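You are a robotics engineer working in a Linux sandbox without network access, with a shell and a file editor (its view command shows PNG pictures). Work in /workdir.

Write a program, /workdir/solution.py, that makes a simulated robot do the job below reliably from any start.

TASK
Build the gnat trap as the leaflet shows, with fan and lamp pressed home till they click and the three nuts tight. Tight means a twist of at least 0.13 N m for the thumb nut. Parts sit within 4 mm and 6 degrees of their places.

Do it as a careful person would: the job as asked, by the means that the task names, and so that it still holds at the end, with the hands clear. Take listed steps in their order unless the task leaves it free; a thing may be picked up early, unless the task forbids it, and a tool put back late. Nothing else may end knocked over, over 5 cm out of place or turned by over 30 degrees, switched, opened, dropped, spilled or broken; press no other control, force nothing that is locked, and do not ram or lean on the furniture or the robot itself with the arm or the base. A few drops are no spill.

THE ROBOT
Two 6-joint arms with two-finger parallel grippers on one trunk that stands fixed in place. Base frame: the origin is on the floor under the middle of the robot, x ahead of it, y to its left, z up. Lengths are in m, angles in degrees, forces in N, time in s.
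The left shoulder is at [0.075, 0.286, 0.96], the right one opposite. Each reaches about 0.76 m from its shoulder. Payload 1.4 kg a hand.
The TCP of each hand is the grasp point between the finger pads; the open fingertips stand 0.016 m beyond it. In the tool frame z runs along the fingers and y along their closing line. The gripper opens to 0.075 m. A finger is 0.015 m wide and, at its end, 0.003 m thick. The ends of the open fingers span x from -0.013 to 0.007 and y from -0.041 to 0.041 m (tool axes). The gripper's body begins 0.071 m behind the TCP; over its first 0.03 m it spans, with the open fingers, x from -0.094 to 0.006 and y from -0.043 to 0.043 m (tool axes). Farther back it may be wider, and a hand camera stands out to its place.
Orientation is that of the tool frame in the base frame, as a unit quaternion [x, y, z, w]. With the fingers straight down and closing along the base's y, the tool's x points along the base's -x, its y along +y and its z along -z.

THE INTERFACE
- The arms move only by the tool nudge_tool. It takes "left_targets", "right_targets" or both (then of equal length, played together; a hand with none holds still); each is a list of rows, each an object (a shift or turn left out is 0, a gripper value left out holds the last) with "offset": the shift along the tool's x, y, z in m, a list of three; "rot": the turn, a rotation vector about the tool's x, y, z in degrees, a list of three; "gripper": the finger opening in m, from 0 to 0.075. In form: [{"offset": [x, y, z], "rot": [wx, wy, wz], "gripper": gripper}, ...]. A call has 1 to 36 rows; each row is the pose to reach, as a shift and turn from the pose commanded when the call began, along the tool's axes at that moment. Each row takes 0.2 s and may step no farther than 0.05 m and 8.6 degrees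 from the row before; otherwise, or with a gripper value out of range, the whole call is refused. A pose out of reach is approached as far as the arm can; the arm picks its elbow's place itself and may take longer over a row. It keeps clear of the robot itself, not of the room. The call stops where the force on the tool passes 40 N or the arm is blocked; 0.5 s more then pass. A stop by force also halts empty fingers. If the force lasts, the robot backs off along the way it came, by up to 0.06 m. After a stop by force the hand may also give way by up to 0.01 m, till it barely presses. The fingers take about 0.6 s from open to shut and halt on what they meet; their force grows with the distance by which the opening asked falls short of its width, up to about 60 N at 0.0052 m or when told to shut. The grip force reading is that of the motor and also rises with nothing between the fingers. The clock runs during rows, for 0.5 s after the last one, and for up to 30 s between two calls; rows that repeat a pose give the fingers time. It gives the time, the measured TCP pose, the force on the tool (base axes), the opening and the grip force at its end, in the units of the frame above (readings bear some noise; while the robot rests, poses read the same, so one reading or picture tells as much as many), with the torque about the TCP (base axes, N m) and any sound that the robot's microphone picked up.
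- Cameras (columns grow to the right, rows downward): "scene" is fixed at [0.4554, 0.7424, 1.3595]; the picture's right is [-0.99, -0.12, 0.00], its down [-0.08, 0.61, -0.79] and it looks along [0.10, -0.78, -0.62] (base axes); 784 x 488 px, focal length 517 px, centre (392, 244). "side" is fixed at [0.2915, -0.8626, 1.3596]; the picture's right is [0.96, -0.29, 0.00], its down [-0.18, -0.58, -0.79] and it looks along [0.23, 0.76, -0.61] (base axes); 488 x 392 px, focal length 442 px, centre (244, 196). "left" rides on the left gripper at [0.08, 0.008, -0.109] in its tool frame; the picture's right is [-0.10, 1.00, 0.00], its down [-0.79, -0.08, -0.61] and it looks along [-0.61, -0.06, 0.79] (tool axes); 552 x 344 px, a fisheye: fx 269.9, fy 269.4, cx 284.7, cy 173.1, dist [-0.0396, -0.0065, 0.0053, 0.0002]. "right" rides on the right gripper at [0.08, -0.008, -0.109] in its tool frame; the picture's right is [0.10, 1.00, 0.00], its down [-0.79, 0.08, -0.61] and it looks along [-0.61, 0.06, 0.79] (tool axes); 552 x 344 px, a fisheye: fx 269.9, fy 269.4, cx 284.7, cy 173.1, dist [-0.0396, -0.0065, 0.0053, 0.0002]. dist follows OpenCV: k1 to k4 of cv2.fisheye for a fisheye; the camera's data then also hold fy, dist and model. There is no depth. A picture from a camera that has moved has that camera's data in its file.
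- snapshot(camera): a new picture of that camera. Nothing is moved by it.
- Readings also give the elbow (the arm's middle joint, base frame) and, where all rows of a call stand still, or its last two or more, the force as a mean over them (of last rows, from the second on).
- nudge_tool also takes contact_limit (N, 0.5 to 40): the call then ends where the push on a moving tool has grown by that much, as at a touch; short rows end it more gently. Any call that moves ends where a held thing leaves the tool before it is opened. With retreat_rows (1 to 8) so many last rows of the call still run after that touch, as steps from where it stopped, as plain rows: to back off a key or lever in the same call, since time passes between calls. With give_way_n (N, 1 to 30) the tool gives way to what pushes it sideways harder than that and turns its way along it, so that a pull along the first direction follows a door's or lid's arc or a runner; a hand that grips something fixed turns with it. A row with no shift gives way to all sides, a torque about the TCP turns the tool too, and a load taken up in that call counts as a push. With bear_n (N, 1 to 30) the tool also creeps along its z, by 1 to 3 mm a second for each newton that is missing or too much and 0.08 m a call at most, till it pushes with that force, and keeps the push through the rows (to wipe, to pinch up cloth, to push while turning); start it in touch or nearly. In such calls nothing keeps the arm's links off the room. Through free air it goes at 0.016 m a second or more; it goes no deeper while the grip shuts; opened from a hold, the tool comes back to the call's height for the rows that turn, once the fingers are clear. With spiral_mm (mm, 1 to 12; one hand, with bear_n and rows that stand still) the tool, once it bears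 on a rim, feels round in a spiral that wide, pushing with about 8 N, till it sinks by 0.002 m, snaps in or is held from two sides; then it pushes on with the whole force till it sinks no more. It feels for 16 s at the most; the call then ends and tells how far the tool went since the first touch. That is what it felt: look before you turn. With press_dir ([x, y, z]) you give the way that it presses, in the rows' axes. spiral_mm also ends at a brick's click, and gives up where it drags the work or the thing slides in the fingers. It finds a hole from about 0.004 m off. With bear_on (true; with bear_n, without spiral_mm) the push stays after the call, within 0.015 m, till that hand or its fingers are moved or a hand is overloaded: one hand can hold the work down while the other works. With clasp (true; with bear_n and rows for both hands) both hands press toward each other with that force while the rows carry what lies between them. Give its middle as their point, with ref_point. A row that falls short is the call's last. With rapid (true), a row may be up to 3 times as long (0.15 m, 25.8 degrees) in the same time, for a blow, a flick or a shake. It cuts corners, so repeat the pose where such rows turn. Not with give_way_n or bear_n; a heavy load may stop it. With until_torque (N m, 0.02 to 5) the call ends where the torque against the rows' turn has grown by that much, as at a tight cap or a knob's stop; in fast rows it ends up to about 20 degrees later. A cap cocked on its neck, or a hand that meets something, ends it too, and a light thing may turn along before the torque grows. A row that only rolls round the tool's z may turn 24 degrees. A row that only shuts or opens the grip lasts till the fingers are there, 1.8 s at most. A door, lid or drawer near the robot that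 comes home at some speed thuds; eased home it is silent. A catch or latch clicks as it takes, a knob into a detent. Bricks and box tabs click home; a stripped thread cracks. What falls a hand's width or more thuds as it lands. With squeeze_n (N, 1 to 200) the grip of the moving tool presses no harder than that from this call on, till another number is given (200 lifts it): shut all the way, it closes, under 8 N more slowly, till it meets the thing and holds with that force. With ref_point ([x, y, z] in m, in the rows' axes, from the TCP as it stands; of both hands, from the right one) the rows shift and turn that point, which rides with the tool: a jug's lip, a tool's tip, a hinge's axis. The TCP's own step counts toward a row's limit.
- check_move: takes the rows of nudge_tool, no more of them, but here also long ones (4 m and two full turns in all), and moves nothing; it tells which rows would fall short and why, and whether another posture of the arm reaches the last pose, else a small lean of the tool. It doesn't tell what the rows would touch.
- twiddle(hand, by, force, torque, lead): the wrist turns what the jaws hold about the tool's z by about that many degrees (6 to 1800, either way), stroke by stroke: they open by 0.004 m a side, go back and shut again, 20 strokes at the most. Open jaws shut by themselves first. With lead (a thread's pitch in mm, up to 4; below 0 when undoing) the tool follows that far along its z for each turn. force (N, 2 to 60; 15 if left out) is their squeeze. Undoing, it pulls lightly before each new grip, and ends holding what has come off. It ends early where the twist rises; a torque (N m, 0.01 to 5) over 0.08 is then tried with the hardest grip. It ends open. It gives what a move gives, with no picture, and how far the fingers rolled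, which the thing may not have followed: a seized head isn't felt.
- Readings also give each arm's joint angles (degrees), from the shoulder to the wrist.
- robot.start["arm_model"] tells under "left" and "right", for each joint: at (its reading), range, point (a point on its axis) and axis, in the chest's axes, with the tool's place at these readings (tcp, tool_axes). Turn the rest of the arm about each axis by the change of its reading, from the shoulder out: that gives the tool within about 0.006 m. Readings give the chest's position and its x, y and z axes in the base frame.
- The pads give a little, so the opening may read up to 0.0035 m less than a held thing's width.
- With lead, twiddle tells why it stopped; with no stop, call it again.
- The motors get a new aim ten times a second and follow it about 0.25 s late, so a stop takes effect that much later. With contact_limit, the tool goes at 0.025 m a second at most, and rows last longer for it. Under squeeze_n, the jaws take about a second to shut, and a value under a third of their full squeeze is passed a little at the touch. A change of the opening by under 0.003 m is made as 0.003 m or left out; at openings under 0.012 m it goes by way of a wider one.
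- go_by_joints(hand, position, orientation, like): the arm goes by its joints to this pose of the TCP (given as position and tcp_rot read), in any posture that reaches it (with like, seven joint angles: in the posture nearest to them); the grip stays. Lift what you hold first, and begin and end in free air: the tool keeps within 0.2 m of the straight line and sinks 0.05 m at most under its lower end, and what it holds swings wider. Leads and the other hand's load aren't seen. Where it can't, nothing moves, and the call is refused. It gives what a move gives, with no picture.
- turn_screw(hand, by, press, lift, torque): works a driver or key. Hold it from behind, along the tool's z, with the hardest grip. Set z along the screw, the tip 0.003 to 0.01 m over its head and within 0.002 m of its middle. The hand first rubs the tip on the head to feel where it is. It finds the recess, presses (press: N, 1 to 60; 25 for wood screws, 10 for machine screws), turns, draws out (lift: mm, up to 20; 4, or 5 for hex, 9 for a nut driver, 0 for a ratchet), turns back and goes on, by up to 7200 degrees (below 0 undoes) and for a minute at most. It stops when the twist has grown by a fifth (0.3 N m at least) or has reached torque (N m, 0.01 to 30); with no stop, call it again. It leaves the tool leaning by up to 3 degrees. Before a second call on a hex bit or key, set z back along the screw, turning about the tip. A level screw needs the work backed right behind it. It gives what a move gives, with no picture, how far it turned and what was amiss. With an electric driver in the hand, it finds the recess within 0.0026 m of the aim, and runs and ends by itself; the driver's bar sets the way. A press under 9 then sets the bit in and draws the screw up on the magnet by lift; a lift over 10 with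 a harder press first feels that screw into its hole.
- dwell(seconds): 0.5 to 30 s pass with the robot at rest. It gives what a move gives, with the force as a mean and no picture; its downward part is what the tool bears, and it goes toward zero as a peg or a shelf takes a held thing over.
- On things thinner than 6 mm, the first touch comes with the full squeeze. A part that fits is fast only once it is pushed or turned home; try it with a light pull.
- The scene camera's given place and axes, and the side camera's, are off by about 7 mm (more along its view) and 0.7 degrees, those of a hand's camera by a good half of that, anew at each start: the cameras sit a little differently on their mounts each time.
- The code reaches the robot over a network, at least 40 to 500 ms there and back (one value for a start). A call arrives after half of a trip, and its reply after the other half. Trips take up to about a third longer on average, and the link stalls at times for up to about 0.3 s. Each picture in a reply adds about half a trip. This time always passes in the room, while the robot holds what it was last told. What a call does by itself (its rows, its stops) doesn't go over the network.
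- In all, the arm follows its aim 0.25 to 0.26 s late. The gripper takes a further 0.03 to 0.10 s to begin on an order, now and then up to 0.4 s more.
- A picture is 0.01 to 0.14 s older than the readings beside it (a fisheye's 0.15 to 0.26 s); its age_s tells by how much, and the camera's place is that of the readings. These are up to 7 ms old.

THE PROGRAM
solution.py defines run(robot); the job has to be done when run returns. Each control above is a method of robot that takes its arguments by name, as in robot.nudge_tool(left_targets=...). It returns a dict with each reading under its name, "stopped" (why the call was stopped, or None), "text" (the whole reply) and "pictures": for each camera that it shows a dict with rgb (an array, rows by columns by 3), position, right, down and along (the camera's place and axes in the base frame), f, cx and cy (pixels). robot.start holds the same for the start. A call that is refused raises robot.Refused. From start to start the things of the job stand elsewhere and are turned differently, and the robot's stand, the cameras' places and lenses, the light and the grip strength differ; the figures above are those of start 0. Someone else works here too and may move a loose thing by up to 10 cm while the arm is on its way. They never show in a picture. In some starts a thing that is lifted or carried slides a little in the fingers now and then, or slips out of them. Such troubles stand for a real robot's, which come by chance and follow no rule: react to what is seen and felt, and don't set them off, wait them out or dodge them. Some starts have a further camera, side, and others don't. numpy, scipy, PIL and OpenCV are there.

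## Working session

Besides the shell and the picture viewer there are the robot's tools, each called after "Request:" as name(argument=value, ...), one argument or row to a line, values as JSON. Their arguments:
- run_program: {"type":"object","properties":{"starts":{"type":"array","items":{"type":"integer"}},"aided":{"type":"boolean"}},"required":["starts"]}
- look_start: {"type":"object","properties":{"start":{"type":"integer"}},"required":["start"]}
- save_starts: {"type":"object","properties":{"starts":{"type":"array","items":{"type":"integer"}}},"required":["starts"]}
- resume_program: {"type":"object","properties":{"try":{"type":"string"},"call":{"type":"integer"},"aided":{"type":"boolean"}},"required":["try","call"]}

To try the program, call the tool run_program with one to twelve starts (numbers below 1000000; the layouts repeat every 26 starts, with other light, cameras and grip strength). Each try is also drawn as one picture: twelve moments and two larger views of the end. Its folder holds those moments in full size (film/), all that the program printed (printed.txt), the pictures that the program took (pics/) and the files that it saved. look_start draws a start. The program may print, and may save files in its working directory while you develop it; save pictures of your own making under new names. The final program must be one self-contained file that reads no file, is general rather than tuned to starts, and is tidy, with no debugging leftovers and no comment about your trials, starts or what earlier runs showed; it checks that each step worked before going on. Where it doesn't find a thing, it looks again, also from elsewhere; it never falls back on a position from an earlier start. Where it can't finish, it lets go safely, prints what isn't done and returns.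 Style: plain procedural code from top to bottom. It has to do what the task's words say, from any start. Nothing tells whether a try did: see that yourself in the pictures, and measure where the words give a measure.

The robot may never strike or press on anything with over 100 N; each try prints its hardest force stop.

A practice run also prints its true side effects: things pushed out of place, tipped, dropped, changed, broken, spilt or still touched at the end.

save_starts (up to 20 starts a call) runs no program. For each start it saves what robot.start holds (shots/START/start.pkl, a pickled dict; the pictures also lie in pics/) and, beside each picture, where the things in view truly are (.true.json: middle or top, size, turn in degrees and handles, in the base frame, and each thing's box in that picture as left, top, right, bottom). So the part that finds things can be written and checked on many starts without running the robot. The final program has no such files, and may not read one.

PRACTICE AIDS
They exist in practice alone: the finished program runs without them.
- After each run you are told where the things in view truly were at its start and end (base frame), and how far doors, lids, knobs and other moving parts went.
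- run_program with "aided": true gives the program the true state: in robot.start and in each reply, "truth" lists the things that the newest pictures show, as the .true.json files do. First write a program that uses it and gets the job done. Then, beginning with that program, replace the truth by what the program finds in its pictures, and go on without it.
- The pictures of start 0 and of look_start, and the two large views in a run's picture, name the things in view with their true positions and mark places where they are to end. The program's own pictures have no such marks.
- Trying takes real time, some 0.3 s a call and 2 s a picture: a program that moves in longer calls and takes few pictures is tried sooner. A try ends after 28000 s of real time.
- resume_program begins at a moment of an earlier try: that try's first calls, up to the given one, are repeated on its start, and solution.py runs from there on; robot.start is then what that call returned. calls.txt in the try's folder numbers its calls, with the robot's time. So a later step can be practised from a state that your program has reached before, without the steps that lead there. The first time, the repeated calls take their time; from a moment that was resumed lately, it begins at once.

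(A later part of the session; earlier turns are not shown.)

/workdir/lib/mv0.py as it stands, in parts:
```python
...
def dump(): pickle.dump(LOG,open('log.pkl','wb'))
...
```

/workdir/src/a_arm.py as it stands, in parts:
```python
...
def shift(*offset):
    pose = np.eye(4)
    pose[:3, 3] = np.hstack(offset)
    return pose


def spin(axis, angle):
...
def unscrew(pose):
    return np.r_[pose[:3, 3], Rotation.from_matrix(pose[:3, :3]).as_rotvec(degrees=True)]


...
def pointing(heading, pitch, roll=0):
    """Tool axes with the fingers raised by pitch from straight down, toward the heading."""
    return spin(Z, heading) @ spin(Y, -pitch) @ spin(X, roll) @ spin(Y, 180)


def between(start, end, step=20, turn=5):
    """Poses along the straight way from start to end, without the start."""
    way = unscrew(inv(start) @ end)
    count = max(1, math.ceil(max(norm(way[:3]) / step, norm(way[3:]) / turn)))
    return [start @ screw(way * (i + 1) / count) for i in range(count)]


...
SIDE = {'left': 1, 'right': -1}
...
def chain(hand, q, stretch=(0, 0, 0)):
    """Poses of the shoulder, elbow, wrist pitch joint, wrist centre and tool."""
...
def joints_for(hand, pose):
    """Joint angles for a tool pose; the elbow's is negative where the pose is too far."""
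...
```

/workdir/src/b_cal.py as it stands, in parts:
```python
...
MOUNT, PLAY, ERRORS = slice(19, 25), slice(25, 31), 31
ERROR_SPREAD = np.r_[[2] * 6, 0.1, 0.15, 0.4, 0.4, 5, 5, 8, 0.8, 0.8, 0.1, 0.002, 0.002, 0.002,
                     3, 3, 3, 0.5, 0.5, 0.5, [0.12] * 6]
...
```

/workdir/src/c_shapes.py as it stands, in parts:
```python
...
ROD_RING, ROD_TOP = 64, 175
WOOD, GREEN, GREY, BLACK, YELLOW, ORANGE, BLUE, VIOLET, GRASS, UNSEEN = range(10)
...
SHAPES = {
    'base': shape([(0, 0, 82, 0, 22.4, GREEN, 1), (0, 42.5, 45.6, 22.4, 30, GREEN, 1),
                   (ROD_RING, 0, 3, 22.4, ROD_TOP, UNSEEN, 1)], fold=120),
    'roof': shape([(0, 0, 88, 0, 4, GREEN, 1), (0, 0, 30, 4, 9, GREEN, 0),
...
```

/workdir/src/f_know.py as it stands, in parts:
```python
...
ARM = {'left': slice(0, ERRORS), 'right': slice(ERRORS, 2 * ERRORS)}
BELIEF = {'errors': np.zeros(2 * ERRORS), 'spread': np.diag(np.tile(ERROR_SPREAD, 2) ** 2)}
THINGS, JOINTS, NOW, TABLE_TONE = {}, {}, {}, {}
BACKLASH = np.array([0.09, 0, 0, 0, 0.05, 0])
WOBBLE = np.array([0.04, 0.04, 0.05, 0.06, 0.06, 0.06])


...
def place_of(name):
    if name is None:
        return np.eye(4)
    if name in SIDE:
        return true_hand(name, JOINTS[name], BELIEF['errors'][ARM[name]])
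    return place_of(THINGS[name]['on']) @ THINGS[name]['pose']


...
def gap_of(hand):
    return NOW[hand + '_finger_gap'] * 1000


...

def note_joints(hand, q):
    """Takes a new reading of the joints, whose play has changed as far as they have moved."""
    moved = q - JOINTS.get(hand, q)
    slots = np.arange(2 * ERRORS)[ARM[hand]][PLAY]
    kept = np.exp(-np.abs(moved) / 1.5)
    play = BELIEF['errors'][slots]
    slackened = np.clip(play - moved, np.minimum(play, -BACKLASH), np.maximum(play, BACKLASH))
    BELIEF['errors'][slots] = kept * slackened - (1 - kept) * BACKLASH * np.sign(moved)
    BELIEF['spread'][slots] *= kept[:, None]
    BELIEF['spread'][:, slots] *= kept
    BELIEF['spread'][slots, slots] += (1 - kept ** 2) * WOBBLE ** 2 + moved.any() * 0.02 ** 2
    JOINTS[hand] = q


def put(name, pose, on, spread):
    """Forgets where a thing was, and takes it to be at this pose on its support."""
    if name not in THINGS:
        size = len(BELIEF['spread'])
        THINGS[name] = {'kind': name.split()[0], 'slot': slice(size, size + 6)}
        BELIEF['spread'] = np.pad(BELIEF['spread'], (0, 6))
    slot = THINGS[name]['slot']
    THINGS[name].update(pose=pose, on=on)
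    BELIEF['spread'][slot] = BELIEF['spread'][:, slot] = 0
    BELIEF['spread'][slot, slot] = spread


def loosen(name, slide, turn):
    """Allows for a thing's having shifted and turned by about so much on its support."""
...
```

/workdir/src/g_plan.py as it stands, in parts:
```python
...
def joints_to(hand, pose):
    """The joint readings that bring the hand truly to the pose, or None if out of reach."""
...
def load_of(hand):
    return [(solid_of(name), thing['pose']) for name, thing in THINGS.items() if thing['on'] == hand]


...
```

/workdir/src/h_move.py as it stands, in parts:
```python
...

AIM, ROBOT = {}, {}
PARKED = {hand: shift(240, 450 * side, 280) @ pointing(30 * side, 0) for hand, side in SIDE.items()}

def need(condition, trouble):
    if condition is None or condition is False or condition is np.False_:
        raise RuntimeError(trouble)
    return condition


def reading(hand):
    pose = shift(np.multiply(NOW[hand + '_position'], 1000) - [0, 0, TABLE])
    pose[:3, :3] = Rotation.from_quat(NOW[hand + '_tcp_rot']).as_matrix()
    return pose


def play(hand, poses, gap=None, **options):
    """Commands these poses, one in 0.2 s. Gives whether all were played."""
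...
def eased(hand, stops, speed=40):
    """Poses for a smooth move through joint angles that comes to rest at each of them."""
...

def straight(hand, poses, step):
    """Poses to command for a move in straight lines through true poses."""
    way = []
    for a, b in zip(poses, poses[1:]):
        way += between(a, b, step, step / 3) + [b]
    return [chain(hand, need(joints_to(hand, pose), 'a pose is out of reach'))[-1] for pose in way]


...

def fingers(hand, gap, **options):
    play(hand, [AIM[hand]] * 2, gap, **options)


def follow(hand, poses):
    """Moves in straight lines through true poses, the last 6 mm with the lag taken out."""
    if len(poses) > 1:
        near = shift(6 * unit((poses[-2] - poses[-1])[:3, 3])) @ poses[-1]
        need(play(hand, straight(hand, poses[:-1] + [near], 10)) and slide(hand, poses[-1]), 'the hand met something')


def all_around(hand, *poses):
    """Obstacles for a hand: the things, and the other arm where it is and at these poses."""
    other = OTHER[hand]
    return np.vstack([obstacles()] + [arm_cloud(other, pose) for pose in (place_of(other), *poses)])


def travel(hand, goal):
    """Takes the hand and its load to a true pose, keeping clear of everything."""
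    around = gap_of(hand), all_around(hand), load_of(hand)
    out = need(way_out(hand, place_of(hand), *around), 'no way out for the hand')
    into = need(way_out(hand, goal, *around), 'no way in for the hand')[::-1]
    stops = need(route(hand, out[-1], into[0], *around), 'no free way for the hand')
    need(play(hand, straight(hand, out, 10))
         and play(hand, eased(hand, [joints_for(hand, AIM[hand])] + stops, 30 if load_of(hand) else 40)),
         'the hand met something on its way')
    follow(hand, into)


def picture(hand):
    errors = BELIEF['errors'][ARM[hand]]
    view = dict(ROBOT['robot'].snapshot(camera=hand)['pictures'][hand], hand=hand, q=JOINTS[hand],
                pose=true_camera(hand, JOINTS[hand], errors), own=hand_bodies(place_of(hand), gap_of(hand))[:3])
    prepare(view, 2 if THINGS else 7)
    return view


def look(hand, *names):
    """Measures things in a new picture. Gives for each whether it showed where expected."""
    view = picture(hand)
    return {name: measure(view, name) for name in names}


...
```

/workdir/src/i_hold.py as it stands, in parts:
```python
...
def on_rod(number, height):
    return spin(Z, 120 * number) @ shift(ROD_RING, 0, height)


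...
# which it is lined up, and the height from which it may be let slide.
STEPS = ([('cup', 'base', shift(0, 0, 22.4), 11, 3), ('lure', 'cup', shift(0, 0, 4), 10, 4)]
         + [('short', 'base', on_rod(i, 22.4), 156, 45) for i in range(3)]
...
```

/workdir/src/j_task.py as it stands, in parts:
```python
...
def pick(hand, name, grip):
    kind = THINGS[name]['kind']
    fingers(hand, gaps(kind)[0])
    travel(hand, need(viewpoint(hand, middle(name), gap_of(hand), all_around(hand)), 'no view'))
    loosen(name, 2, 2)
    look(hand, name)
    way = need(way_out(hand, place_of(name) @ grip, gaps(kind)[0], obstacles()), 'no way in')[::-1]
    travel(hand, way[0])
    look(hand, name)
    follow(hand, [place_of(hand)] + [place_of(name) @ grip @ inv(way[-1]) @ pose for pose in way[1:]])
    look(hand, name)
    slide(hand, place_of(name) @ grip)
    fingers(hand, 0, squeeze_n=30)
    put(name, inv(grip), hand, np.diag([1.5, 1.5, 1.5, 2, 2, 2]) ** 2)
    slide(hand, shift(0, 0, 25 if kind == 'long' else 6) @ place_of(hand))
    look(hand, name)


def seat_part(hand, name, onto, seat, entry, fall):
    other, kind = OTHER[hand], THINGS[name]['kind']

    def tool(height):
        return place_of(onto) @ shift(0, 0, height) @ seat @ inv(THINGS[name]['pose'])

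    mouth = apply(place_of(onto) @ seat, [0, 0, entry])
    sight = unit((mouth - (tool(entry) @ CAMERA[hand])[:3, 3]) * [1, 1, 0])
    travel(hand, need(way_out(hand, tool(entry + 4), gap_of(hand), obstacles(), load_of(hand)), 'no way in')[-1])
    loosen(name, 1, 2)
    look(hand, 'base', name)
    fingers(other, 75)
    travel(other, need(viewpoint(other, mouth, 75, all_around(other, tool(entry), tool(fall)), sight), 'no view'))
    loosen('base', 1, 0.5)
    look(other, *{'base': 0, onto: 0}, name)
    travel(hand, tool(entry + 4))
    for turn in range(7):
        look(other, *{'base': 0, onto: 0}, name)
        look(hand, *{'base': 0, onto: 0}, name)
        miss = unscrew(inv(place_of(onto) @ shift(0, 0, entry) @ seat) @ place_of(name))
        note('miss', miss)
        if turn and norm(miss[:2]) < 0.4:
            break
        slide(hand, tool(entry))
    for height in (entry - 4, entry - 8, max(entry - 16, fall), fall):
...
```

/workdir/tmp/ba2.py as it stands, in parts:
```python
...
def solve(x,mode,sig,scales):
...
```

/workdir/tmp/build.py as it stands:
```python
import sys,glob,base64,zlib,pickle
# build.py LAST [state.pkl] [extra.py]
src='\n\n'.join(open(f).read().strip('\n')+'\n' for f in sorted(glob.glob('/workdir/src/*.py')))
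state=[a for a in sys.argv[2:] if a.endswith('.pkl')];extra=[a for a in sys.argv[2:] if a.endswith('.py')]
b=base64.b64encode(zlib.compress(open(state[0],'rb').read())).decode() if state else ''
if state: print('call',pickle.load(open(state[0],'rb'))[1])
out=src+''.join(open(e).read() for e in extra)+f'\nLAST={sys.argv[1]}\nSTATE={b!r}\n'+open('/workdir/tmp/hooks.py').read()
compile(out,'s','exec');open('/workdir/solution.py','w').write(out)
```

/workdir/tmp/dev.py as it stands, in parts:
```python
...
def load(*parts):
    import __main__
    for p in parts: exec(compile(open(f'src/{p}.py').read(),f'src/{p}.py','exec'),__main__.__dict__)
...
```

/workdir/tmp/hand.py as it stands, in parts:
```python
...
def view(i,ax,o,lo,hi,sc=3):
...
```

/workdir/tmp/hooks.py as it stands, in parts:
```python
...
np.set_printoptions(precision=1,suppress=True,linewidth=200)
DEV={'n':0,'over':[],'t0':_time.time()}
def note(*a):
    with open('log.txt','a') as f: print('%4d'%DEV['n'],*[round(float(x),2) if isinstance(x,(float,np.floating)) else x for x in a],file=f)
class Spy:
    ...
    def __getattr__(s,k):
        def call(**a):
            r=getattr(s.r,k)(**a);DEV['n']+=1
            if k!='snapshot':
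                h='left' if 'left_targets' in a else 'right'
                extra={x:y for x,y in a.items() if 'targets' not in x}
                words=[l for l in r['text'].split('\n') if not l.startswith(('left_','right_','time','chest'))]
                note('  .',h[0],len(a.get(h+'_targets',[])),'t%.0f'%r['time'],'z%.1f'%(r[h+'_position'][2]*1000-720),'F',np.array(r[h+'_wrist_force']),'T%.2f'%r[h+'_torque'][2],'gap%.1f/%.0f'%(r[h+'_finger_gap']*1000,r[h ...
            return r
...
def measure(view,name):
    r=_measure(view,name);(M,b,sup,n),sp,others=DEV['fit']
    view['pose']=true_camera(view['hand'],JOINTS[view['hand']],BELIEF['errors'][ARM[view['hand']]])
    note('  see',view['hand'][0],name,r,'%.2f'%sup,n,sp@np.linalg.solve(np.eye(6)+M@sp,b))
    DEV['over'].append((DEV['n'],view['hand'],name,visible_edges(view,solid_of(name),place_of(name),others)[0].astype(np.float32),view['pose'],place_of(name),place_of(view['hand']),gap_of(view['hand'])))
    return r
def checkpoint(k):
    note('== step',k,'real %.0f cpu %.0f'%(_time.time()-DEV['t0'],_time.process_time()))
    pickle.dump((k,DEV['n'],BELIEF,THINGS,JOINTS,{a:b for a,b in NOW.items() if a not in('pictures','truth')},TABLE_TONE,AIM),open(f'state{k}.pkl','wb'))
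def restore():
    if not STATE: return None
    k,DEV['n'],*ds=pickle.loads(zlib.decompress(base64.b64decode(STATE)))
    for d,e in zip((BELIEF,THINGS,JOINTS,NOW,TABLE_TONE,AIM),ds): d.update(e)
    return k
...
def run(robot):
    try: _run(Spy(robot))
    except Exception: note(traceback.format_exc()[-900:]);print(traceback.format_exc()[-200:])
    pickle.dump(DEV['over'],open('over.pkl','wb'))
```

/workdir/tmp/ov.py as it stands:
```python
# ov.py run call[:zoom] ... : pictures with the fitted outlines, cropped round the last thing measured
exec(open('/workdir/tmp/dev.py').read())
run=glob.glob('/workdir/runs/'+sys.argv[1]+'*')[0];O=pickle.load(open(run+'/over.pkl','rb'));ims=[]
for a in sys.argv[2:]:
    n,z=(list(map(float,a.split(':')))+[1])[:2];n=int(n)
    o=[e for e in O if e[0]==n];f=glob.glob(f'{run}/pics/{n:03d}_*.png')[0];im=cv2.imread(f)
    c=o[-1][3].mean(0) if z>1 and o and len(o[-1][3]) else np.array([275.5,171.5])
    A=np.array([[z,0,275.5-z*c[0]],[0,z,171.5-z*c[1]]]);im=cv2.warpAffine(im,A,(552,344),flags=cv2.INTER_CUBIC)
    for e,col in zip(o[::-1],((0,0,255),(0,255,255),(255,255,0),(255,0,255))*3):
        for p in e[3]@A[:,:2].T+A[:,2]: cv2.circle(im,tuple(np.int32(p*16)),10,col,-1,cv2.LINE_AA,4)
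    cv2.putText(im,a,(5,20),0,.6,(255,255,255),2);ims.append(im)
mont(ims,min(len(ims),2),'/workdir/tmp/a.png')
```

```bash
cd /workdir; sed -i "s/('left_','right_','time','chest')/('left','right','time','chest')/" tmp/hooks.py; cat > tmp/lg.sh <<'E'
#!/bin/bash
# lg.sh run from to [grep -v pattern]
awk -v a=$2 -v b=$3 '$1+0>=a && $1+0<=b' /workdir/runs/$1*/log.txt | sed -E 's/(left|right) joints allow.*: \[[^]]*\]//; s/ +/ /g; s/\[ /[/g; s/\. /, /g; s/-0,/0,/g; s/True/+/; s/ , / /' | grep -vE "${4:-XXX}" | cut -c1-${W:-200}
E
chmod +x tmp/lg.sh; tmp/lg.sh 011_start5 86 227 'see|^ [0-9]+ [lr] [0-9][0-9] '; python3 tmp/ov.py 011_start5 48 52 62:2 63 
```

```text
 86 l 2 t178 z281.3 F [1.5 0.7 1.2] T0.00 gap38.8/0 
 91 l 6 t192 z33.7 F [0.5 -0.3 0.9] T0.02 gap38.8/0 
 92 l 2 t194 z25.4 F [-1.8 0.2 0.6] T0.00 gap38.8/0 
 94 l 2 t195 z25.6 F [2.1 0.1 -1.1] T0.00 gap38.8/0 
 95 l 2 t196 z26.6 F [-1, 0.3 0.2] T0.01 gap24.1/27 {'squeeze_n': 30} 
 96 l 2 t197 z32.5 F [2.6 -0.5 -0.7] T0.02 gap24.1/27 
 98 l 3 t199 z48.2 F [-0.4 0.1 -1.2] T0.03 gap24.1/27 
 101 r 2 t206 z281.5 F [0.3 0.3 -0.3] T0.00 gap75.0/0 
 104 l 2 t213 z178.5 F [5.3 -2.7 0.3] T-0.01 gap23.9/26 
 105 l 2 t214 z171.5 F [-1.3 1.4 -0.5] T0.01 gap23.9/26 
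 107 l 2 t218 z66.6 F [-4.1 2.1 1.5] T-0.02 gap23.9/26 
 109 miss [-0.2 0.1 4.2 0.1 0.3 0.1]
 110 l 2 t219 z63.8 F [0.7 0.7 0.3] T0.00 gap23.9/26 
 112 miss [1.2 -0.1 1.3 0.1 -0.1 0.1]
 113 l 2 t221 z60.3 F [1.7 -0.6 0.1] T-0.03 gap23.9/26 
 115 miss [-1.3 0.9 -2.6 0.3 0.2 0.1]
 116 l 2 t222 z61.9 F [0, 0.2 -0.4] T0.01 gap23.9/26 
 118 miss [0.1 0.1 -1.1 0.1 -0.2 0.2]
 119 l 2 t224 z61.0 F [-2.7 1.4 0.7] T0.00 gap23.9/26 
 119 down 6 [0.1 0.1 1.9 0.3 -0.1 -0.2]
 120 l 3 t225 z56.7 F [0.3 -0.1 0.9] T-0.03 gap23.9/26 
 120 down 2 [0, -0.4 1.6 0, -0.2 -0.1]
 121 l 2 t226 z56.2 F [-5.7 2.6 0.8] T-0.02 gap23.9/26 
 121 down 4.0 [0, -1, -1, 0, 0.1 -0.3]
 122 l 2 t227 z55.9 F [0, 0, -1.8] T-0.01 gap23.9/26 
 122 down 4.0 [-0.1 0.1 -1.2 -0.2 0, 0.2]
 123 at [-0.1 0.1 2.7 -0.2 0, 0.2]
 124 l 2 t228 z56.0 F [0.1 0.6 -0.5] T0.01 gap30.0/0 
 127 seated [0, 0, 0, 0, 0, -0.]
 128 == step 2 real 277 cpu 72
 128 plan short 1 left 55 18.75 2.2
 129 l 2 t249 z281.4 F [0.2 0.3 -0.3] T0.03 gap30.0/0 
 134 l 6 t264 z44.4 F [0, 0.1 2.4] T0.02 gap30.0/0 
 135 l 2 t264 z36.6 F [-0.8 1.1 1.9] T0.03 gap30.0/0 
 137 l 2 t266 z37.7 F [-0.3 0.8 -1.3] T-0.03 gap30.0/0 
 138 l 2 t267 z37.7 F [-0.2 -0.5 0.1] T-0.03 gap14.6/26 {'squeeze_n': 30} 
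 139 l 2 t268 z43.7 F [0.8 -1.3 -1.4] T0.04 gap14.6/25 
 141 l 3 t270 z59.3 F [1.3 -0.8 -1.4] T-0.01 gap14.6/26 
 144 r 2 t278 z281.1 F [-0.5 0.2 -0.9] T0.03 gap75.0/0 
 147 l 2 t284 z236.3 F [2.1 -0.7 -0.9] T-0.03 gap14.4/31 
 148 l 2 t285 z227.8 F [0.3 -0.6 0.6] T0.01 gap14.4/32 
 149 l 2 t286 z217.0 F [-4.8 1.9 -1, ] T0.03 gap14.4/31 
 151 miss [0.6 0.5 2.4 -0.4 0.1 0.2]
 152 l 2 t288 z217.5 F [-2.6 1.2 1.1] T-0.01 gap14.4/32 
 154 miss [1.7 -0.1 2.7 -0.3 0, 0.3]
 155 l 2 t289 z213.8 F [-1.2 1.5 -1, ] T-0.02 gap14.4/30 
 157 miss [0.4 1.6 -1.7 0.1 -0.2 0, ]
 158 l 2 t290 z217.2 F [-2.8 2.1 -0.4] T-0.04 gap14.4/31 
 160 miss [0.3 -1.2 2.2 -0.1 -0.3 -0.1]
 161 l 2 t292 z213.7 F [2.6 -0.7 -0.1] T0.02 gap14.4/31 
 163 miss [-1, 0.7 -1.7 0.4 -0.1 -0.2]
 164 l 2 t293 z214.4 F [-2, 1, 0.] T-0.02 gap14.4/31 
 166 miss [-1.3 0.2 -1, 0.1 0.2 0.1]
 167 l 2 t295 z216.6 F [2, -1.7 -0.2] T0.03 gap14.4/32 
 169 miss [-0.6 -1.1 1.3 -0.1 0.2 0, ]
 170 l 2 t296 z215.3 F [0.5 -0.1 1.5] T0.01 gap14.4/31 
 171 l 3 t297 z210.7 F [0.4 -0.2 -1.1] T-0.01 gap14.4/31 
 171 down 152 [0.6 0, -0.8 0, -0.1 -0.2]
 172 l 3 t298 z208.1 F [-2.1 1.7 -0.3] T-0.04 gap14.4/32 
 172 down 148 [0.6 0.3 0.6 -0.1 0, 0.1]
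 173 l 4 t300 z198.4 F [0.6 0.5 0.6] T-0.01 gap14.4/31 
 173 down 140 [-0.1 0.5 -1.2 0.3 0, 0, ]
 175 l 6 t310 z79.8 F [0.2 0.6 0.7] T-0.02 gap14.4/31 
 175 down 18.75 [-0.2 0.3 1.1 0.1 -0.1 0, ]
 176 at [0.8 -0.5 20.9 0.2 0.2 0, ]
 177 l 2 t311 z79.6 F [-0.3 0.4 0.6] T0.02 gap21.5/0 
 180 seated [0.3 -0.2 1.3 0.2 -0.2 0, ]
 181 == step 3 real 370 cpu 79
 181 plan short 2 right 55 18.75 2.1
 182 r 2 t331 z282.3 F [0.5 0.4 0.7] T-0.01 gap30.0/0 
 187 r 6 t345 z61.3 F [0.3 0.2 1.6] T-0.02 gap30.0/0 
 188 r 2 t346 z53.4 F [-0.3 0.6 1.4] T0.00 gap30.0/0 
 190 r 2 t347 z52.9 F [1, -0.7 -1.9] T0.01 gap30.0/0 
 191 r 2 t349 z53.5 F [0.3 -0.4 -0.7] T0.02 gap14.8/32 {'squeeze_n': 30} 
 192 r 2 t350 z59.1 F [1.8 -0.8 -0.8] T0.01 gap14.8/32 
 194 r 3 t352 z75.1 F [0.2 -0.2 0.3] T0.00 gap14.8/32 
 197 l 2 t361 z282.2 F [0.6 1.2 0.2] T-0.03 gap74.9/0 
 200 r 2 t366 z257.7 F [-2.4 -2.3 -0.5] T0.00 gap14.8/32 
 201 r 2 t367 z247.9 F [-0.3 0.4 0.7] T-0.01 gap14.8/31 
 202 r 2 t368 z237.4 F [0, 0, -0.6] T-0.03 gap14.8/32 
 204 miss [-0.9 -0.7 -0.2 -0.1 0.3 -0.1]
 205 r 2 t370 z238.3 F [-1.2 -0.4 -0.8] T0.02 gap14.8/31 
 207 miss [-0.4 -0.3 0.4 -0.2 0.3 -0.1]
 208 r 2 t371 z240.0 F [-1.9 -1.1 -1.4] T-0.02 gap14.8/31 
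 210 miss [2.1 1.6 2.3 0.4 -0.5 0.3]
 211 r 2 t372 z235.7 F [2.9 1.6 0.5] T0.02 gap14.8/32 
 213 miss [-0.9 0, -2.2 0.1 0.3 -0.1]
 214 r 2 t374 z237.4 F [0.5 -0.3 -1, ] T-0.01 gap14.8/31 
 216 miss [-0.3 -0.1 -0.7 0, 0.2 -0.1]
 217 r 3 t376 z235.4 F [1.2 0.4 0.4] T-0.03 gap14.8/31 
 217 down 152 [-0.5 -0.4 1.4 -0.2 0.1 0.1]
 218 r 3 t377 z232.0 F [-1, -0.7 4.4] T-0.02 gap14.8/32 
 218 down 148 [1.6 0.1 2.4 0.1 -0.2 0.1]
 219 r 5 t378 z231.5 F [-2.4 -0.2 6.9] T0.01 gap14.8/31 
 219 down 140 [8.2 2, 9.5 0.5 -2.4 0.4]
 221 r 9 t389 z106.7 F [-1.6 4, 5.2] T0.03 gap14.8/31 
 221 down 18.75 [8.9 11.5 6.1 1.7 -2.1 1.9]
 222 at [10.1 12.6 23.8 1.2 -2.4 1.9]
 223 r 2 t390 z91.7 F [-4.8 -0.7 1.8] T0.10 gap21.1/1 
 226 seated [0, 0, 0, 0, 0, -0.]
 227 == step 4 real 466 cpu 86Traceback (most recent call last):
  File "/workdir/tmp/ov.py", line 6, in <module>
    o=[e for e in O if e[0]==n];f=glob.glob(f'{run}/pics/{n:03d}_*.png')[0];im=cv2.imread(f)
                                  ~~~~~~~~~~~~~~~~~~~~~~~~~~~~~~~~~~~~~~^^^
IndexError: list index out of range
```

View /workdir/tmp/a.png

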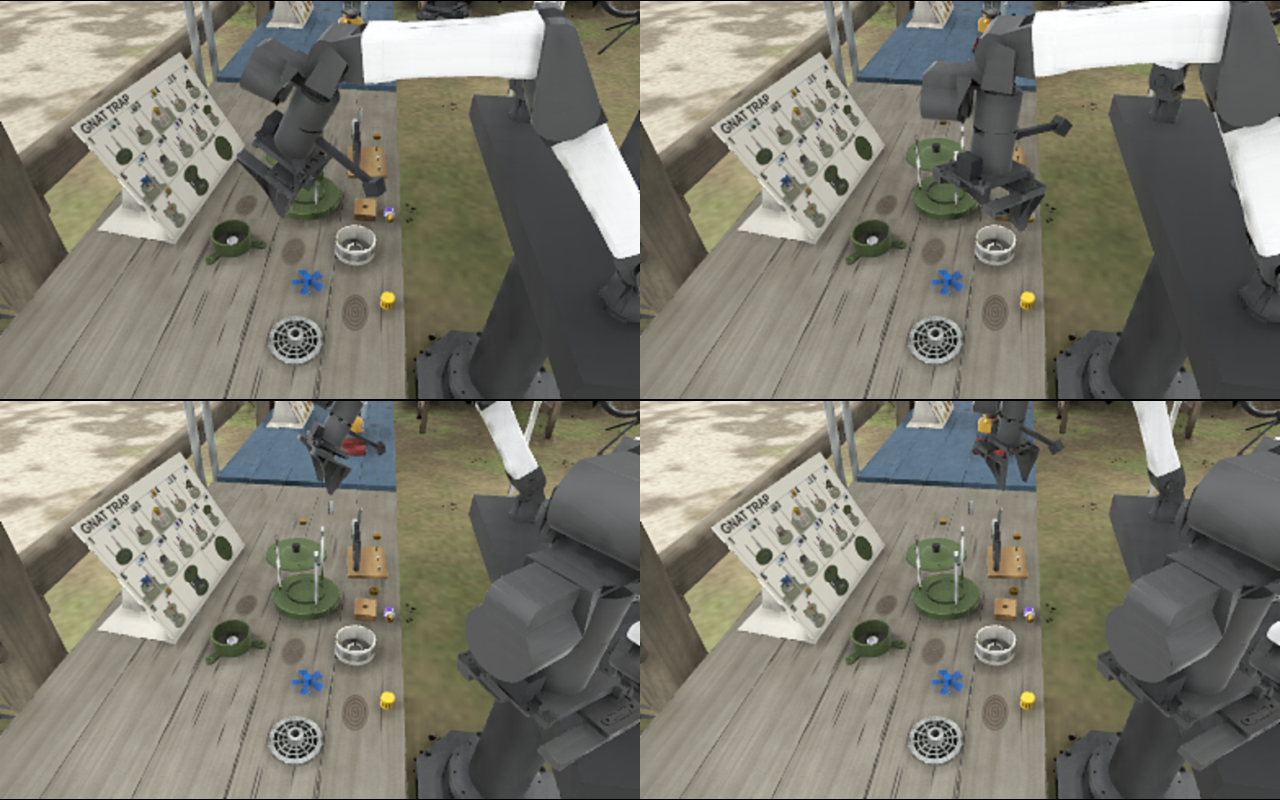

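```bash
cd /workdir; ls runs/011_start5/pics | sed -n '9,12p;45,50p'; cat > tmp/x.py <<'E'
def run(robot):
    ROBOT['robot']=robot;NOW.update(robot.start);restore();R=[]
    h='right'
    travel(h,shift(610,-60,260)@pointing(25,55))
    C=AIM[h].copy();q0=joints_for(h,C)
    def go(tag,qs):
        play(h,[chain(h,q0+q)[-1] for q in qs]);R.append((tag,np.array(qs),JOINTS[h]-q0,NOW[h+'_wrist_force'],np.array(NOW[h+'_joint angles'])))
    S=np.array([1,1,-1,1,-1,1.])
    for k in list(range(0,8))+list(range(8,-8,-1))+list(range(-8,1)): go('stair',[S*.07*k])
    g=np.random.default_rng(1)
    for i in range(10):
        for tag,seq in (('none',[0,0]),('one',[.6,.6,.3,0,0]),('slow',[.6,.6,.5,.4,.3,.2,.1,.05,0,0]),('dith',[.5,.5,-.35,-.35,.22,.22,-.12,-.12,0,0]),('fast',[.8,-.6,.45,-.3,.15,0]),('ret',[1.5,1.5,0])):
            t=g.normal(0,.12,6);go(tag,[t+S*a for a in seq])
    pickle.dump(R,open('x.pkl','wb'))
E
python3 tmp/build.py 0 runs/011_start5/state0.pkl tmp/x.py
```

```text
005_left.json
005_left.png
007_left.json
007_left.png
056_left.json
056_left.png
059_left.json
059_left.png
062_left.json
062_left.png
call 40
```

Request:
resume_program(
  try="011_start5",
  call=40,
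)

```text
start 5: the program ran to its end; ended at 216 s after 94 calls; force stops 0; side effects: none; picture: runs/012_start5/film.png
truly, at the start (base frame, m): gnat trap base middle [0.567, 0.05, 0.807], turned -88.0 degrees; catch cup middle [0.497, 0.216, 0.74], turned -26.0 degrees; scent lure middle [0.571, 0.335, 0.732], turned 37.0 degrees; fan duct middle [0.642, 0.233, 0.737], turned 91.0 degrees; lamp grid middle [0.572, 0.429, 0.732], turned 79.0 degrees; rain roof middle [0.613, -0.143, 0.736], turned 179.0 degrees; short spacer middle [0.597, -0.366, 0.742], turned 110.0 degrees; long spacer middle [0.478, -0.122, 0.774], turned -93.0 degrees; short spacer middle [0.448, -0.321, 0.742], turned 122.0 degrees; long spacer middle [0.475, -0.172, 0.774], turned -93.0 degrees; short spacer middle [0.354, -0.072, 0.742], turned -156.0 degrees; long spacer middle [0.473, -0.222, 0.774], turned -93.0 degrees; fan rotor middle [0.431, 0.409, 0.73], turned -89.0 degrees; violet lamp middle [0.348, 0.156, 0.731], turned -166.0 degrees; thumb nut middle [0.433, -0.036, 0.726], turned -156.0 degrees; thumb nut middle [0.353, -0.265, 0.726], turned 49.0 degrees
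truly, at the end (base frame, m): gnat trap base middle [0.567, 0.05, 0.807], turned -88.0 degrees; catch cup middle [0.497, 0.216, 0.74], turned -26.0 degrees; scent lure middle [0.571, 0.335, 0.732], turned 37.0 degrees; fan duct middle [0.642, 0.233, 0.737], turned 91.0 degrees; lamp grid middle [0.572, 0.429, 0.732], turned 79.0 degrees; rain roof middle [0.613, -0.143, 0.736], turned 179.0 degrees; short spacer middle [0.597, -0.366, 0.742], turned 110.0 degrees; long spacer middle [0.478, -0.122, 0.774], turned -93.0 degrees; short spacer middle [0.448, -0.321, 0.742], turned 122.0 degrees; long spacer middle [0.475, -0.172, 0.774], turned -93.0 degrees; short spacer middle [0.354, -0.072, 0.742], turned -156.0 degrees; long spacer middle [0.473, -0.222, 0.774], turned -93.0 degrees; fan rotor middle [0.431, 0.409, 0.73], turned -89.0 degrees; violet lamp middle [0.348, 0.156, 0.731], turned -166.0 degrees; thumb nut middle [0.433, -0.036, 0.726], turned -156.0 degrees; thumb nut middle [0.353, -0.265, 0.726], turned 49.0 degrees
```

```bash
cd /workdir; sed -i 's/{n:03d}_/{n+1:03d}_/' tmp/ov.py; cat > tmp/t3.py <<'E'
exec(open('tmp/dev.py').read())
R=pickle.load(open(sys.argv[1]+'/x.pkl','rb'))
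for tag,qs,q,F,ja in R:
    if tag=='stair': print('%5.2f'%qs[-1][0],q*[1,1,-1,1,-1,1],ja)
for t in dict.fromkeys(r[0] for r in R):
    if t!='stair':
        E=np.array([r[2]-r[1][-1] for r in R if r[0]==t]);print(t,E.mean(0),E.std(0))
E
python3 tmp/t3.py runs/012_start5
```

```text
 0.00 [-0.13 -0.15 -0.28 -0.09  0.12 -0.23] [24.5 35.7  0.  71.3 13.6 87.3 -2.4]
 0.07 [-0.03 -0.09 -0.13  0.11  0.11 -0.26] [24.7 35.7  0.  71.3 13.6 87.3 -2.3]
 0.14 [-0.09 -0.01 -0.07  0.    0.4  -0.03] [24.6 35.8  0.  71.2 13.5 87.1 -2.1]
 0.21 [0.09 0.11 0.12 0.08 0.25 0.06] [24.7 35.8  0.  71.2 13.5 87.2 -2.1]
 0.28 [ 0.19  0.   -0.03 -0.03  0.33  0.05] [24.9 35.8  0.  71.1 13.5 87.2 -2. ]
 0.35 [0.3  0.42 0.66 0.51 0.16 0.09] [24.9 36.2  0.  70.5 14.  87.2 -2. ]
 0.42 [0.44 0.58 0.9  0.67 0.21 0.13] [25.1 36.3  0.  70.4 14.1 87.2 -1.9]
 0.49 [0.55 0.51 0.64 0.53 0.11 0.21] [25.2 36.3  0.  70.5 14.  87.3 -1.9]
 0.56 [0.46 0.59 0.76 0.59 0.39 0.53] [25.1 36.4  0.  70.3 14.1 87.  -1.5]
 0.49 [0.42 0.62 0.54 0.58 0.45 0.55] [25.1 36.4  0.  70.7 14.1 86.9 -1.5]
 0.42 [0.3  0.59 0.72 0.69 0.47 0.58] [24.9 36.4  0.  70.5 14.2 86.9 -1.5]
 0.35 [0.32 0.4  0.15 0.05 0.43 0.55] [25.  36.2  0.  71.1 13.5 87.  -1.6]
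 0.28 [0.37 0.34 0.24 0.26 0.4  0.32] [25.  36.1  0.  71.  13.7 87.1 -1.7]
 0.21 [0.2  0.32 0.56 0.47 0.29 0.19] [24.8 36.1  0.  70.7 13.9 87.1 -1.9]
 0.14 [0.13 0.28 0.51 0.52 0.34 0.18] [24.8 36.1  0.  70.6 14.  87.1 -1.9]
 0.07 [ 0.03  0.01 -0.56 -0.55  0.34  0.19] [24.7 35.9  0.  71.6 13.1 87.1 -1.9]
 0.00 [-0.03  0.02 -0.48 -0.51  0.31  0.08] [24.6 35.9  0.  71.5 13.1 87.1 -2. ]
-0.07 [ 0.08  0.04 -0.42 -0.69 -0.45  0.02] [24.7 35.9  0.  71.4 13.1 87.9 -2. ]
-0.14 [-0.05 -0.08 -0.39 -0.48 -0.34 -0.03] [24.6 35.7  0.  71.5 13.1 87.8 -2.1]
-0.21 [-0.2  -0.15 -0.39 -0.41 -0.21 -0.1 ] [24.5 35.7  0.  71.5 13.1 87.8 -2.2]
-0.28 [-0.24 -0.09 -0.3  -0.35 -0.43 -0.14] [24.4 35.7  0.  71.5 13.1 87.7 -2.2]
-0.35 [-0.37 -0.07  0.19 -0.13 -0.34 -0.24] [24.3 35.7  0.  71.  13.4 87.7 -2.3]
-0.42 [-0.38 -0.21 -0.17 -0.27 -0.57 -0.51] [24.3 35.6  0.  71.4 13.1 87.9 -2.6]
-0.49 [-0.41 -0.31 -0.27 -0.33 -0.53 -0.55] [24.2 35.5  0.  71.4 13.2 87.9 -2.6]
-0.56 [-0.52 -0.27 -0.17 -0.21 -0.45 -0.59] [24.1 35.5  0.  71.4 13.2 87.9 -2.6]
-0.49 [-0.54 -0.33 -0.41 -0.5  -0.5  -0.51] [24.1 35.5  0.  71.4 13.2 87.9 -2.6]
-0.42 [-0.42 -0.22 -0.14 -0.23 -0.54 -0.53] [24.2 35.5  0.  71.4 13.2 87.9 -2.6]
-0.35 [-0.3  -0.24 -0.21 -0.19 -0.47 -0.51] [24.4 35.5  0.  71.5 13.2 88.  -2.6]
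-0.28 [-0.27 -0.3  -0.46 -0.44 -0.41 -0.18] [24.4 35.5  0.  71.5 13.2 87.8 -2.3]
-0.21 [-0.25 -0.31 -0.44 -0.42 -0.43 -0.17] [24.4 35.5  0.  71.5 13.2 87.8 -2.3]
-0.14 [-0.23 -0.19 -0.16 -0.31 -0.07 -0.36] [24.5 35.6  0.  71.3 13.3 87.6 -2.4]
-0.07 [ 0.01 -0.15 -0.16 -0.24 -0.36 -0.29] [24.6 35.6  0.  71.4 13.2 87.6 -2.4]
 0.00 [ 0.08 -0.2  -0.32 -0.35 -0.26 -0.3 ] [24.7 35.6  0.  71.4 13.2 87.7 -2.4]
none [ 0.01  0.24 -0.35  0.22 -0.01 -0.03] [0.09 0.23 0.37 0.33 0.16 0.19]
one [ 0.01  0.25 -0.19  0.14 -0.06 -0.  ] [0.08 0.16 0.27 0.2  0.15 0.09]
slow [ 0.    0.18 -0.15  0.09 -0.04 -0.  ] [0.08 0.12 0.34 0.21 0.16 0.09]
dith [-0.02  0.15 -0.23  0.15 -0.01 -0.11] [0.05 0.12 0.23 0.2  0.11 0.09]
fast [ 0.    0.13 -0.23  0.01  0.11  0.01] [0.07 0.1  0.29 0.2  0.12 0.06]
ret [ 0.02  0.27 -0.38  0.41 -0.06  0.11] [0.09 0.19 0.35 0.25 0.11 0.06]
```

```bash
cd /workdir; cat > tmp/t3.py <<'E'
exec(open('tmp/dev.py').read());load('a_arm')
R=pickle.load(open(sys.argv[1]+'/x.pkl','rb'));h='right'
q0=np.array([24.65,35.8,71.2,13.5,87.4,-2.0])
def car(a,b): return spin(Z,-25)[:3,:3]@(chain(h,q0+a)[-1]-chain(h,q0+b)[-1])[:3,3]
for t in dict.fromkeys(r[0] for r in R):
    E=np.array([car(r[2],r[1][-1]) for r in R if r[0]==t]);print(t,E.mean(0),E.std(0))
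print(np.array([car(r[2],r[1][-1]) for r in R if r[0]=='dith']).T)
print(np.array([car(r[2],r[1][-1]) for r in R if r[0]=='fast']).T)
D=np.array([np.delete(r[4],2)-r[2] for r in R]);print(D.std(0),np.array([car(d,D.mean(0)*0) for d in D-D.mean(0)]).std(0))
E
python3 tmp/t3.py runs/012_start5; python3 tmp/ov.py 011_start5 48 52 62:2 63
```

```text
stair [ 0.18 -0.32 -0.28] [0.41 0.76 1.05]
none [ 0.61  0.14 -0.48] [0.8  0.74 0.68]
one [ 0.34  0.26 -1.58] [0.57 0.55 0.73]
slow [ 0.32  0.16 -1.03] [0.63 0.63 0.86]
dith [ 0.38 -0.32 -0.31] [0.45 0.36 0.74]
fast [ 0.76 -0.26  0.32] [0.56 0.47 0.98]
ret [ 0.19  0.52 -1.19] [0.61 0.75 0.68]
[[ 0.4   0.09  0.56 -0.22 -0.49  0.31  0.91  0.49  0.96  0.82]
 [ 0.29 -0.57 -0.63 -0.   -0.49 -0.44  0.01  0.04 -0.96 -0.41]
 [-0.95 -0.34 -0.    0.43 -1.74  0.29 -0.81  0.42 -0.97  0.57]]
[[ 0.66  0.81  0.51  0.15  0.17  0.19  1.43  1.22  1.89  0.6 ]
 [ 0.58  0.12 -0.96 -0.71  0.14 -0.31 -0.06 -0.95 -0.12 -0.35]
 [-0.5   0.57 -0.67 -0.38  0.78 -1.21  1.12  1.93  1.57  0.01]]
[0.04 0.05 0.1  0.11 0.08 0.05] [0.16 0.32 0.35]Traceback (most recent call last):
  File "/workdir/tmp/ov.py", line 6, in <module>
    o=[e for e in O if e[0]==n];f=glob.glob(f'{run}/pics/{n+1:03d}_*.png')[0];im=cv2.imread(f)
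                                  ~~~~~~~~~~~~~~~~~~~~~~~~~~~~~~~~~~~~~~~~^^^
IndexError: list index out of range
```

View /workdir/tmp/a.png

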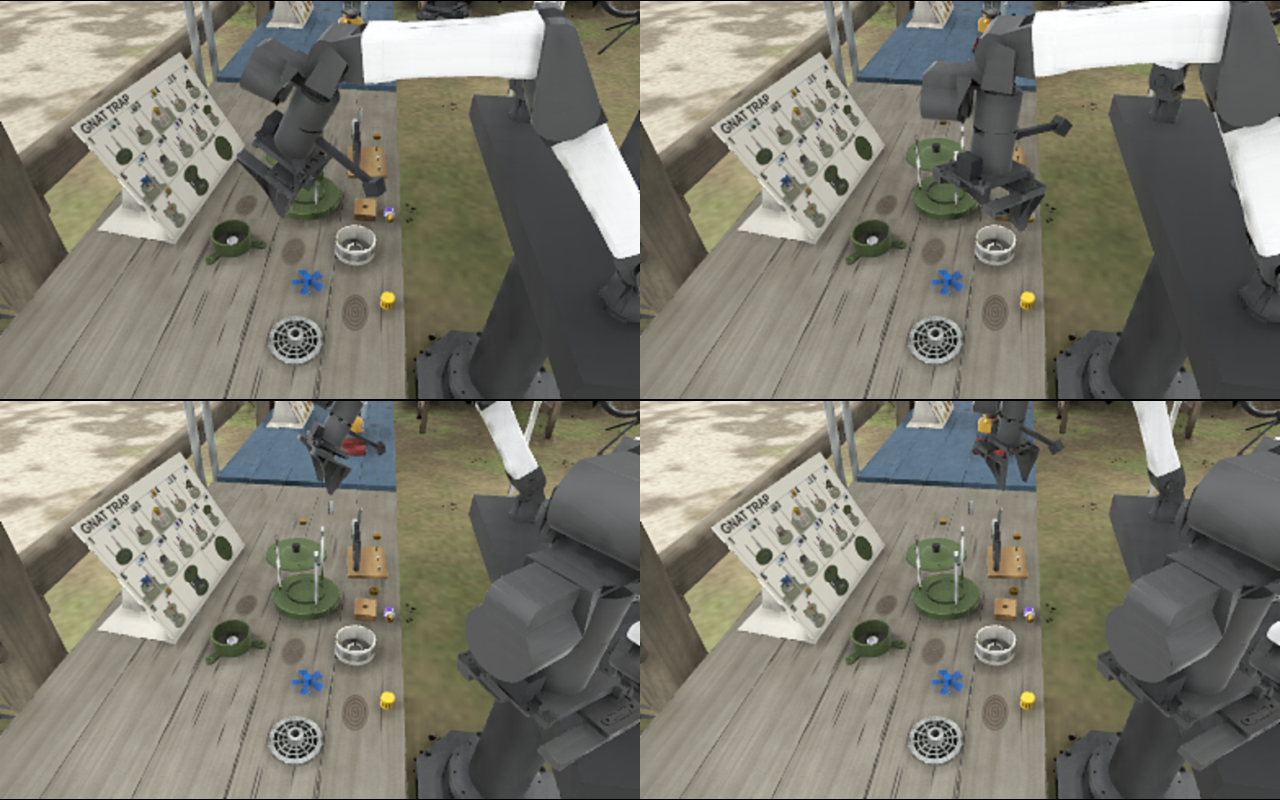

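```bash
cd /workdir; python3 - <<'E'
s=open('src/f_know.py').read()
a=s.index("def note_joints");b=s.index("def put(")
s=s[:a]+'''def note_joints(hand, q):
    """Takes a new reading of the joints; the farther they have moved, the less is known of their play."""
    q = np.clip(JOINTS[hand], q - BACKLASH, q + BACKLASH)
    slots = np.arange(2 * ERRORS)[ARM[hand]][PLAY]
    kept = math.exp(-(np.abs(q - JOINTS[hand]).max() + 0.2) / 12)
    BELIEF['errors'][slots] *= kept
    BELIEF['spread'][slots] *= kept
    BELIEF['spread'][:, slots] *= kept
    BELIEF['spread'][slots, slots] += (1 - kept ** 2) * ERROR_SPREAD[PLAY] ** 2
    JOINTS[hand] = q


'''+s[b:]
s=s.replace("WOBBLE = np.array([0.04, 0.04, 0.05, 0.06, 0.06, 0.06])\n","").replace("BACKLASH = np.array([0.09, 0, 0, 0, 0.05, 0])","BACKLASH = np.array([0.08, 0, 0, 0, 0.04, 0])")
open('src/f_know.py','w').write(s)

s=open('src/h_move.py').read()
s=s.replace("AIM, ROBOT = {}, {}","AIM, ROBOT = {}, {}\nLAG = {hand: np.zeros(6) for hand in SIDE}")
a=s.index("def straight(");b=s.index("def fingers(")
s=s[:a]+'''def command(hand, pose):
    """The pose to command so that the hand truly comes to this one."""
    q = need(joints_to(hand, pose), 'a pose is out of reach')
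    return chain(hand, q + np.clip(2 * (q - JOINTS[hand]), -BACKLASH, BACKLASH) - LAG[hand])[-1]


def slide(hand, *poses, step=8, touch=False, **options):
    """Moves in straight lines through true poses. Unless it may touch, the joints' lag is learnt."""
    way = []
    for a, b in zip((place_of(hand), *poses), poses):
        way += between(a, b, step, step / 3) + [b]
    done = play(hand, [command(hand, pose) for pose in way], **options)
    if not touch:
        need(done, 'the hand met something')
        LAG[hand] += 0.3 * (joints_for(hand, reading(hand)) - joints_for(hand, AIM[hand]) - LAG[hand]).clip(-0.6, 0.6)
    return done


'''+s[b:]
a=s.index("def follow(");b=s.index("def all_around(")
s=s[:a]+s[b:]
a=s.index("    need(play(hand, straight(hand, out, 10))");b=s.index("def picture(")
s=s[:a]+'''    if out[1:]:
        slide(hand, *out[1:], step=10)
    need(play(hand, eased(hand, [joints_for(hand, AIM[hand])] + stops, 30 if load_of(hand) else 40)),
         'the hand met something on its way')
    if into[1:]:
        slide(hand, *into[1:], step=10)


'''+s[b:]
open('src/h_move.py','w').write(s)

s=open('src/c_shapes.py').read()
s=s.replace("(0, 0, 82, 0, 22.4, GREEN, 1), (0, 42.5, 45.6, 22.4, 30, GREEN, 1),","(0, 0, 82, 0, 23, GREEN, 1), (0, 42.5, 45.6, 24, 30, GREEN, 1),").replace("(ROD_RING, 0, 3, 22.4, ROD_TOP","(ROD_RING, 0, 3, 24, ROD_TOP")
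open('src/c_shapes.py','w').write(s)
s=open('src/i_hold.py').read()
a=s.index("STEPS = (")
s=s[:a]+'''STEPS = ([('cup', 'base', shift(0, 0, 24), 9, 3), ('lure', 'cup', shift(0, 0, 4), 10, 3)]
         + [('short', 'base', on_rod(i, 24), 154, 45) for i in range(3)]
         + [('duct', 'base', shift(0, 0, 68), 110, 40), ('rotor', 'duct', shift(0, 0, 12), 12, 0),
            ('grid', 'duct', shift(0, 0, 30), 8, 0), ('lamp', 'grid', shift(0, 0, 11), 16, 0)]
         + [('long', 'base', on_rod(i, 74), 104, 30) for i in range(3)]
         + [('roof', 'base', shift(0, 0, 162), 16, 0)]
         + [('nut', 'base', on_rod(i, 174), 4, 0) for i in range(3)])
'''
open('src/i_hold.py','w').write(s)

s=open('src/j_task.py').read()
s=s.replace("    follow(hand, [place_of(hand)] + [place_of(name) @ grip @ inv(way[-1]) @ pose for pose in way[1:]])","    slide(hand, *[place_of(name) @ grip @ inv(way[-1]) @ pose for pose in way[1:]])")
a=s.index("    for turn in range(7):");b=s.index("    loosen(name, 1, 2)\n    look(other, *{'base': 0, onto: 0}, name)\n    note('at'")
s=s[:a]+'''    def off():
        return unscrew(inv(place_of(onto) @ seat) @ place_of(name))

    def sink(height):
        slide(hand, tool(height), step=3 if height > entry - 20 else 6, touch=True)
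        note('down', height, off() - [0, 0, height, 0, 0, 0])
        return off()[Z] - height < 2.3 or height == 0 and off()[Z] < 3.2

    for attempt in range(8):
        for turn in range(2 if attempt == 0 else 1):
            look(other, *{'base': 0, onto: 0}, name)
            look(hand, *{'base': 0, onto: 0}, name)
            note('miss', off() - [0, 0, entry, 0, 0, 0])
            slide(hand, tool(entry))
        heights = [height for height in (entry - 8, entry - 14, entry - 35, entry - 60, entry - 90) if height > fall + 2]
        if all(map(sink, heights + [fall])):
            break
        slide(hand, tool(entry + 1), step=5)
        loosen(name, 0.7, 2)
        loosen('base', 1, 0.5)
    else:
        need(False, 'does not go in')
'''+s[b:]
open('src/j_task.py','w').write(s)

s=open('tmp/hooks.py').read()
s=s.replace("gap_of(view['hand'])))","gap_of(view['hand'])));DEV['pics'][DEV['n']]=cv2.imencode('.jpg',view['rgb'][...,::-1],[1,96])[1]").replace("'over':[],","'over':[],'pics':{},")
s=s.replace("pickle.dump(DEV['over'],","pickle.dump((DEV['over'],DEV['pics']),").replace("TABLE_TONE,AIM)","TABLE_TONE,AIM,LAG)")
s=s.replace("    note('  see',view['hand'][0],name,r,'%.2f'%sup,n,sp@np.linalg.solve(np.eye(6)+M@sp,b))","    u=np.linalg.solve(np.eye(6)+M@sp,b);note('  see',view['hand'][0],name,r,'%.2f'%sup,n,sp@u,'chi %.0f'%(u@sp@u))")
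open('tmp/hooks.py','w').write(s)
s=open('tmp/ov.py').read()
s=s.replace("O=pickle.load","O,PICS=pickle.load").replace("f=glob.glob(f'{run}/pics/{n+1:03d}_*.png')[0];im=cv2.imread(f)","im=cv2.imdecode(PICS[n],1)")
open('tmp/ov.py','w').write(s)
E
python3 tmp/build.py 13; python3 tmp/mock.py 0 | cut -c1-200 | tail -8;  python3 tmp/build.py 13 runs/011_start0/state4.pkl
```

```text
0 calls 300 t 731 cpu 49 cup left 57 0.0 1.9 | lure right 35 3.0 1.0 | short 1 right 55 15.0 2.1 | short 2 right 55 15.0 1.9 | short 3 right 55 15.0 2.0 | duct left 55 0.0 2.8 | rotor left 40 0.0 2.8 
call 225
```

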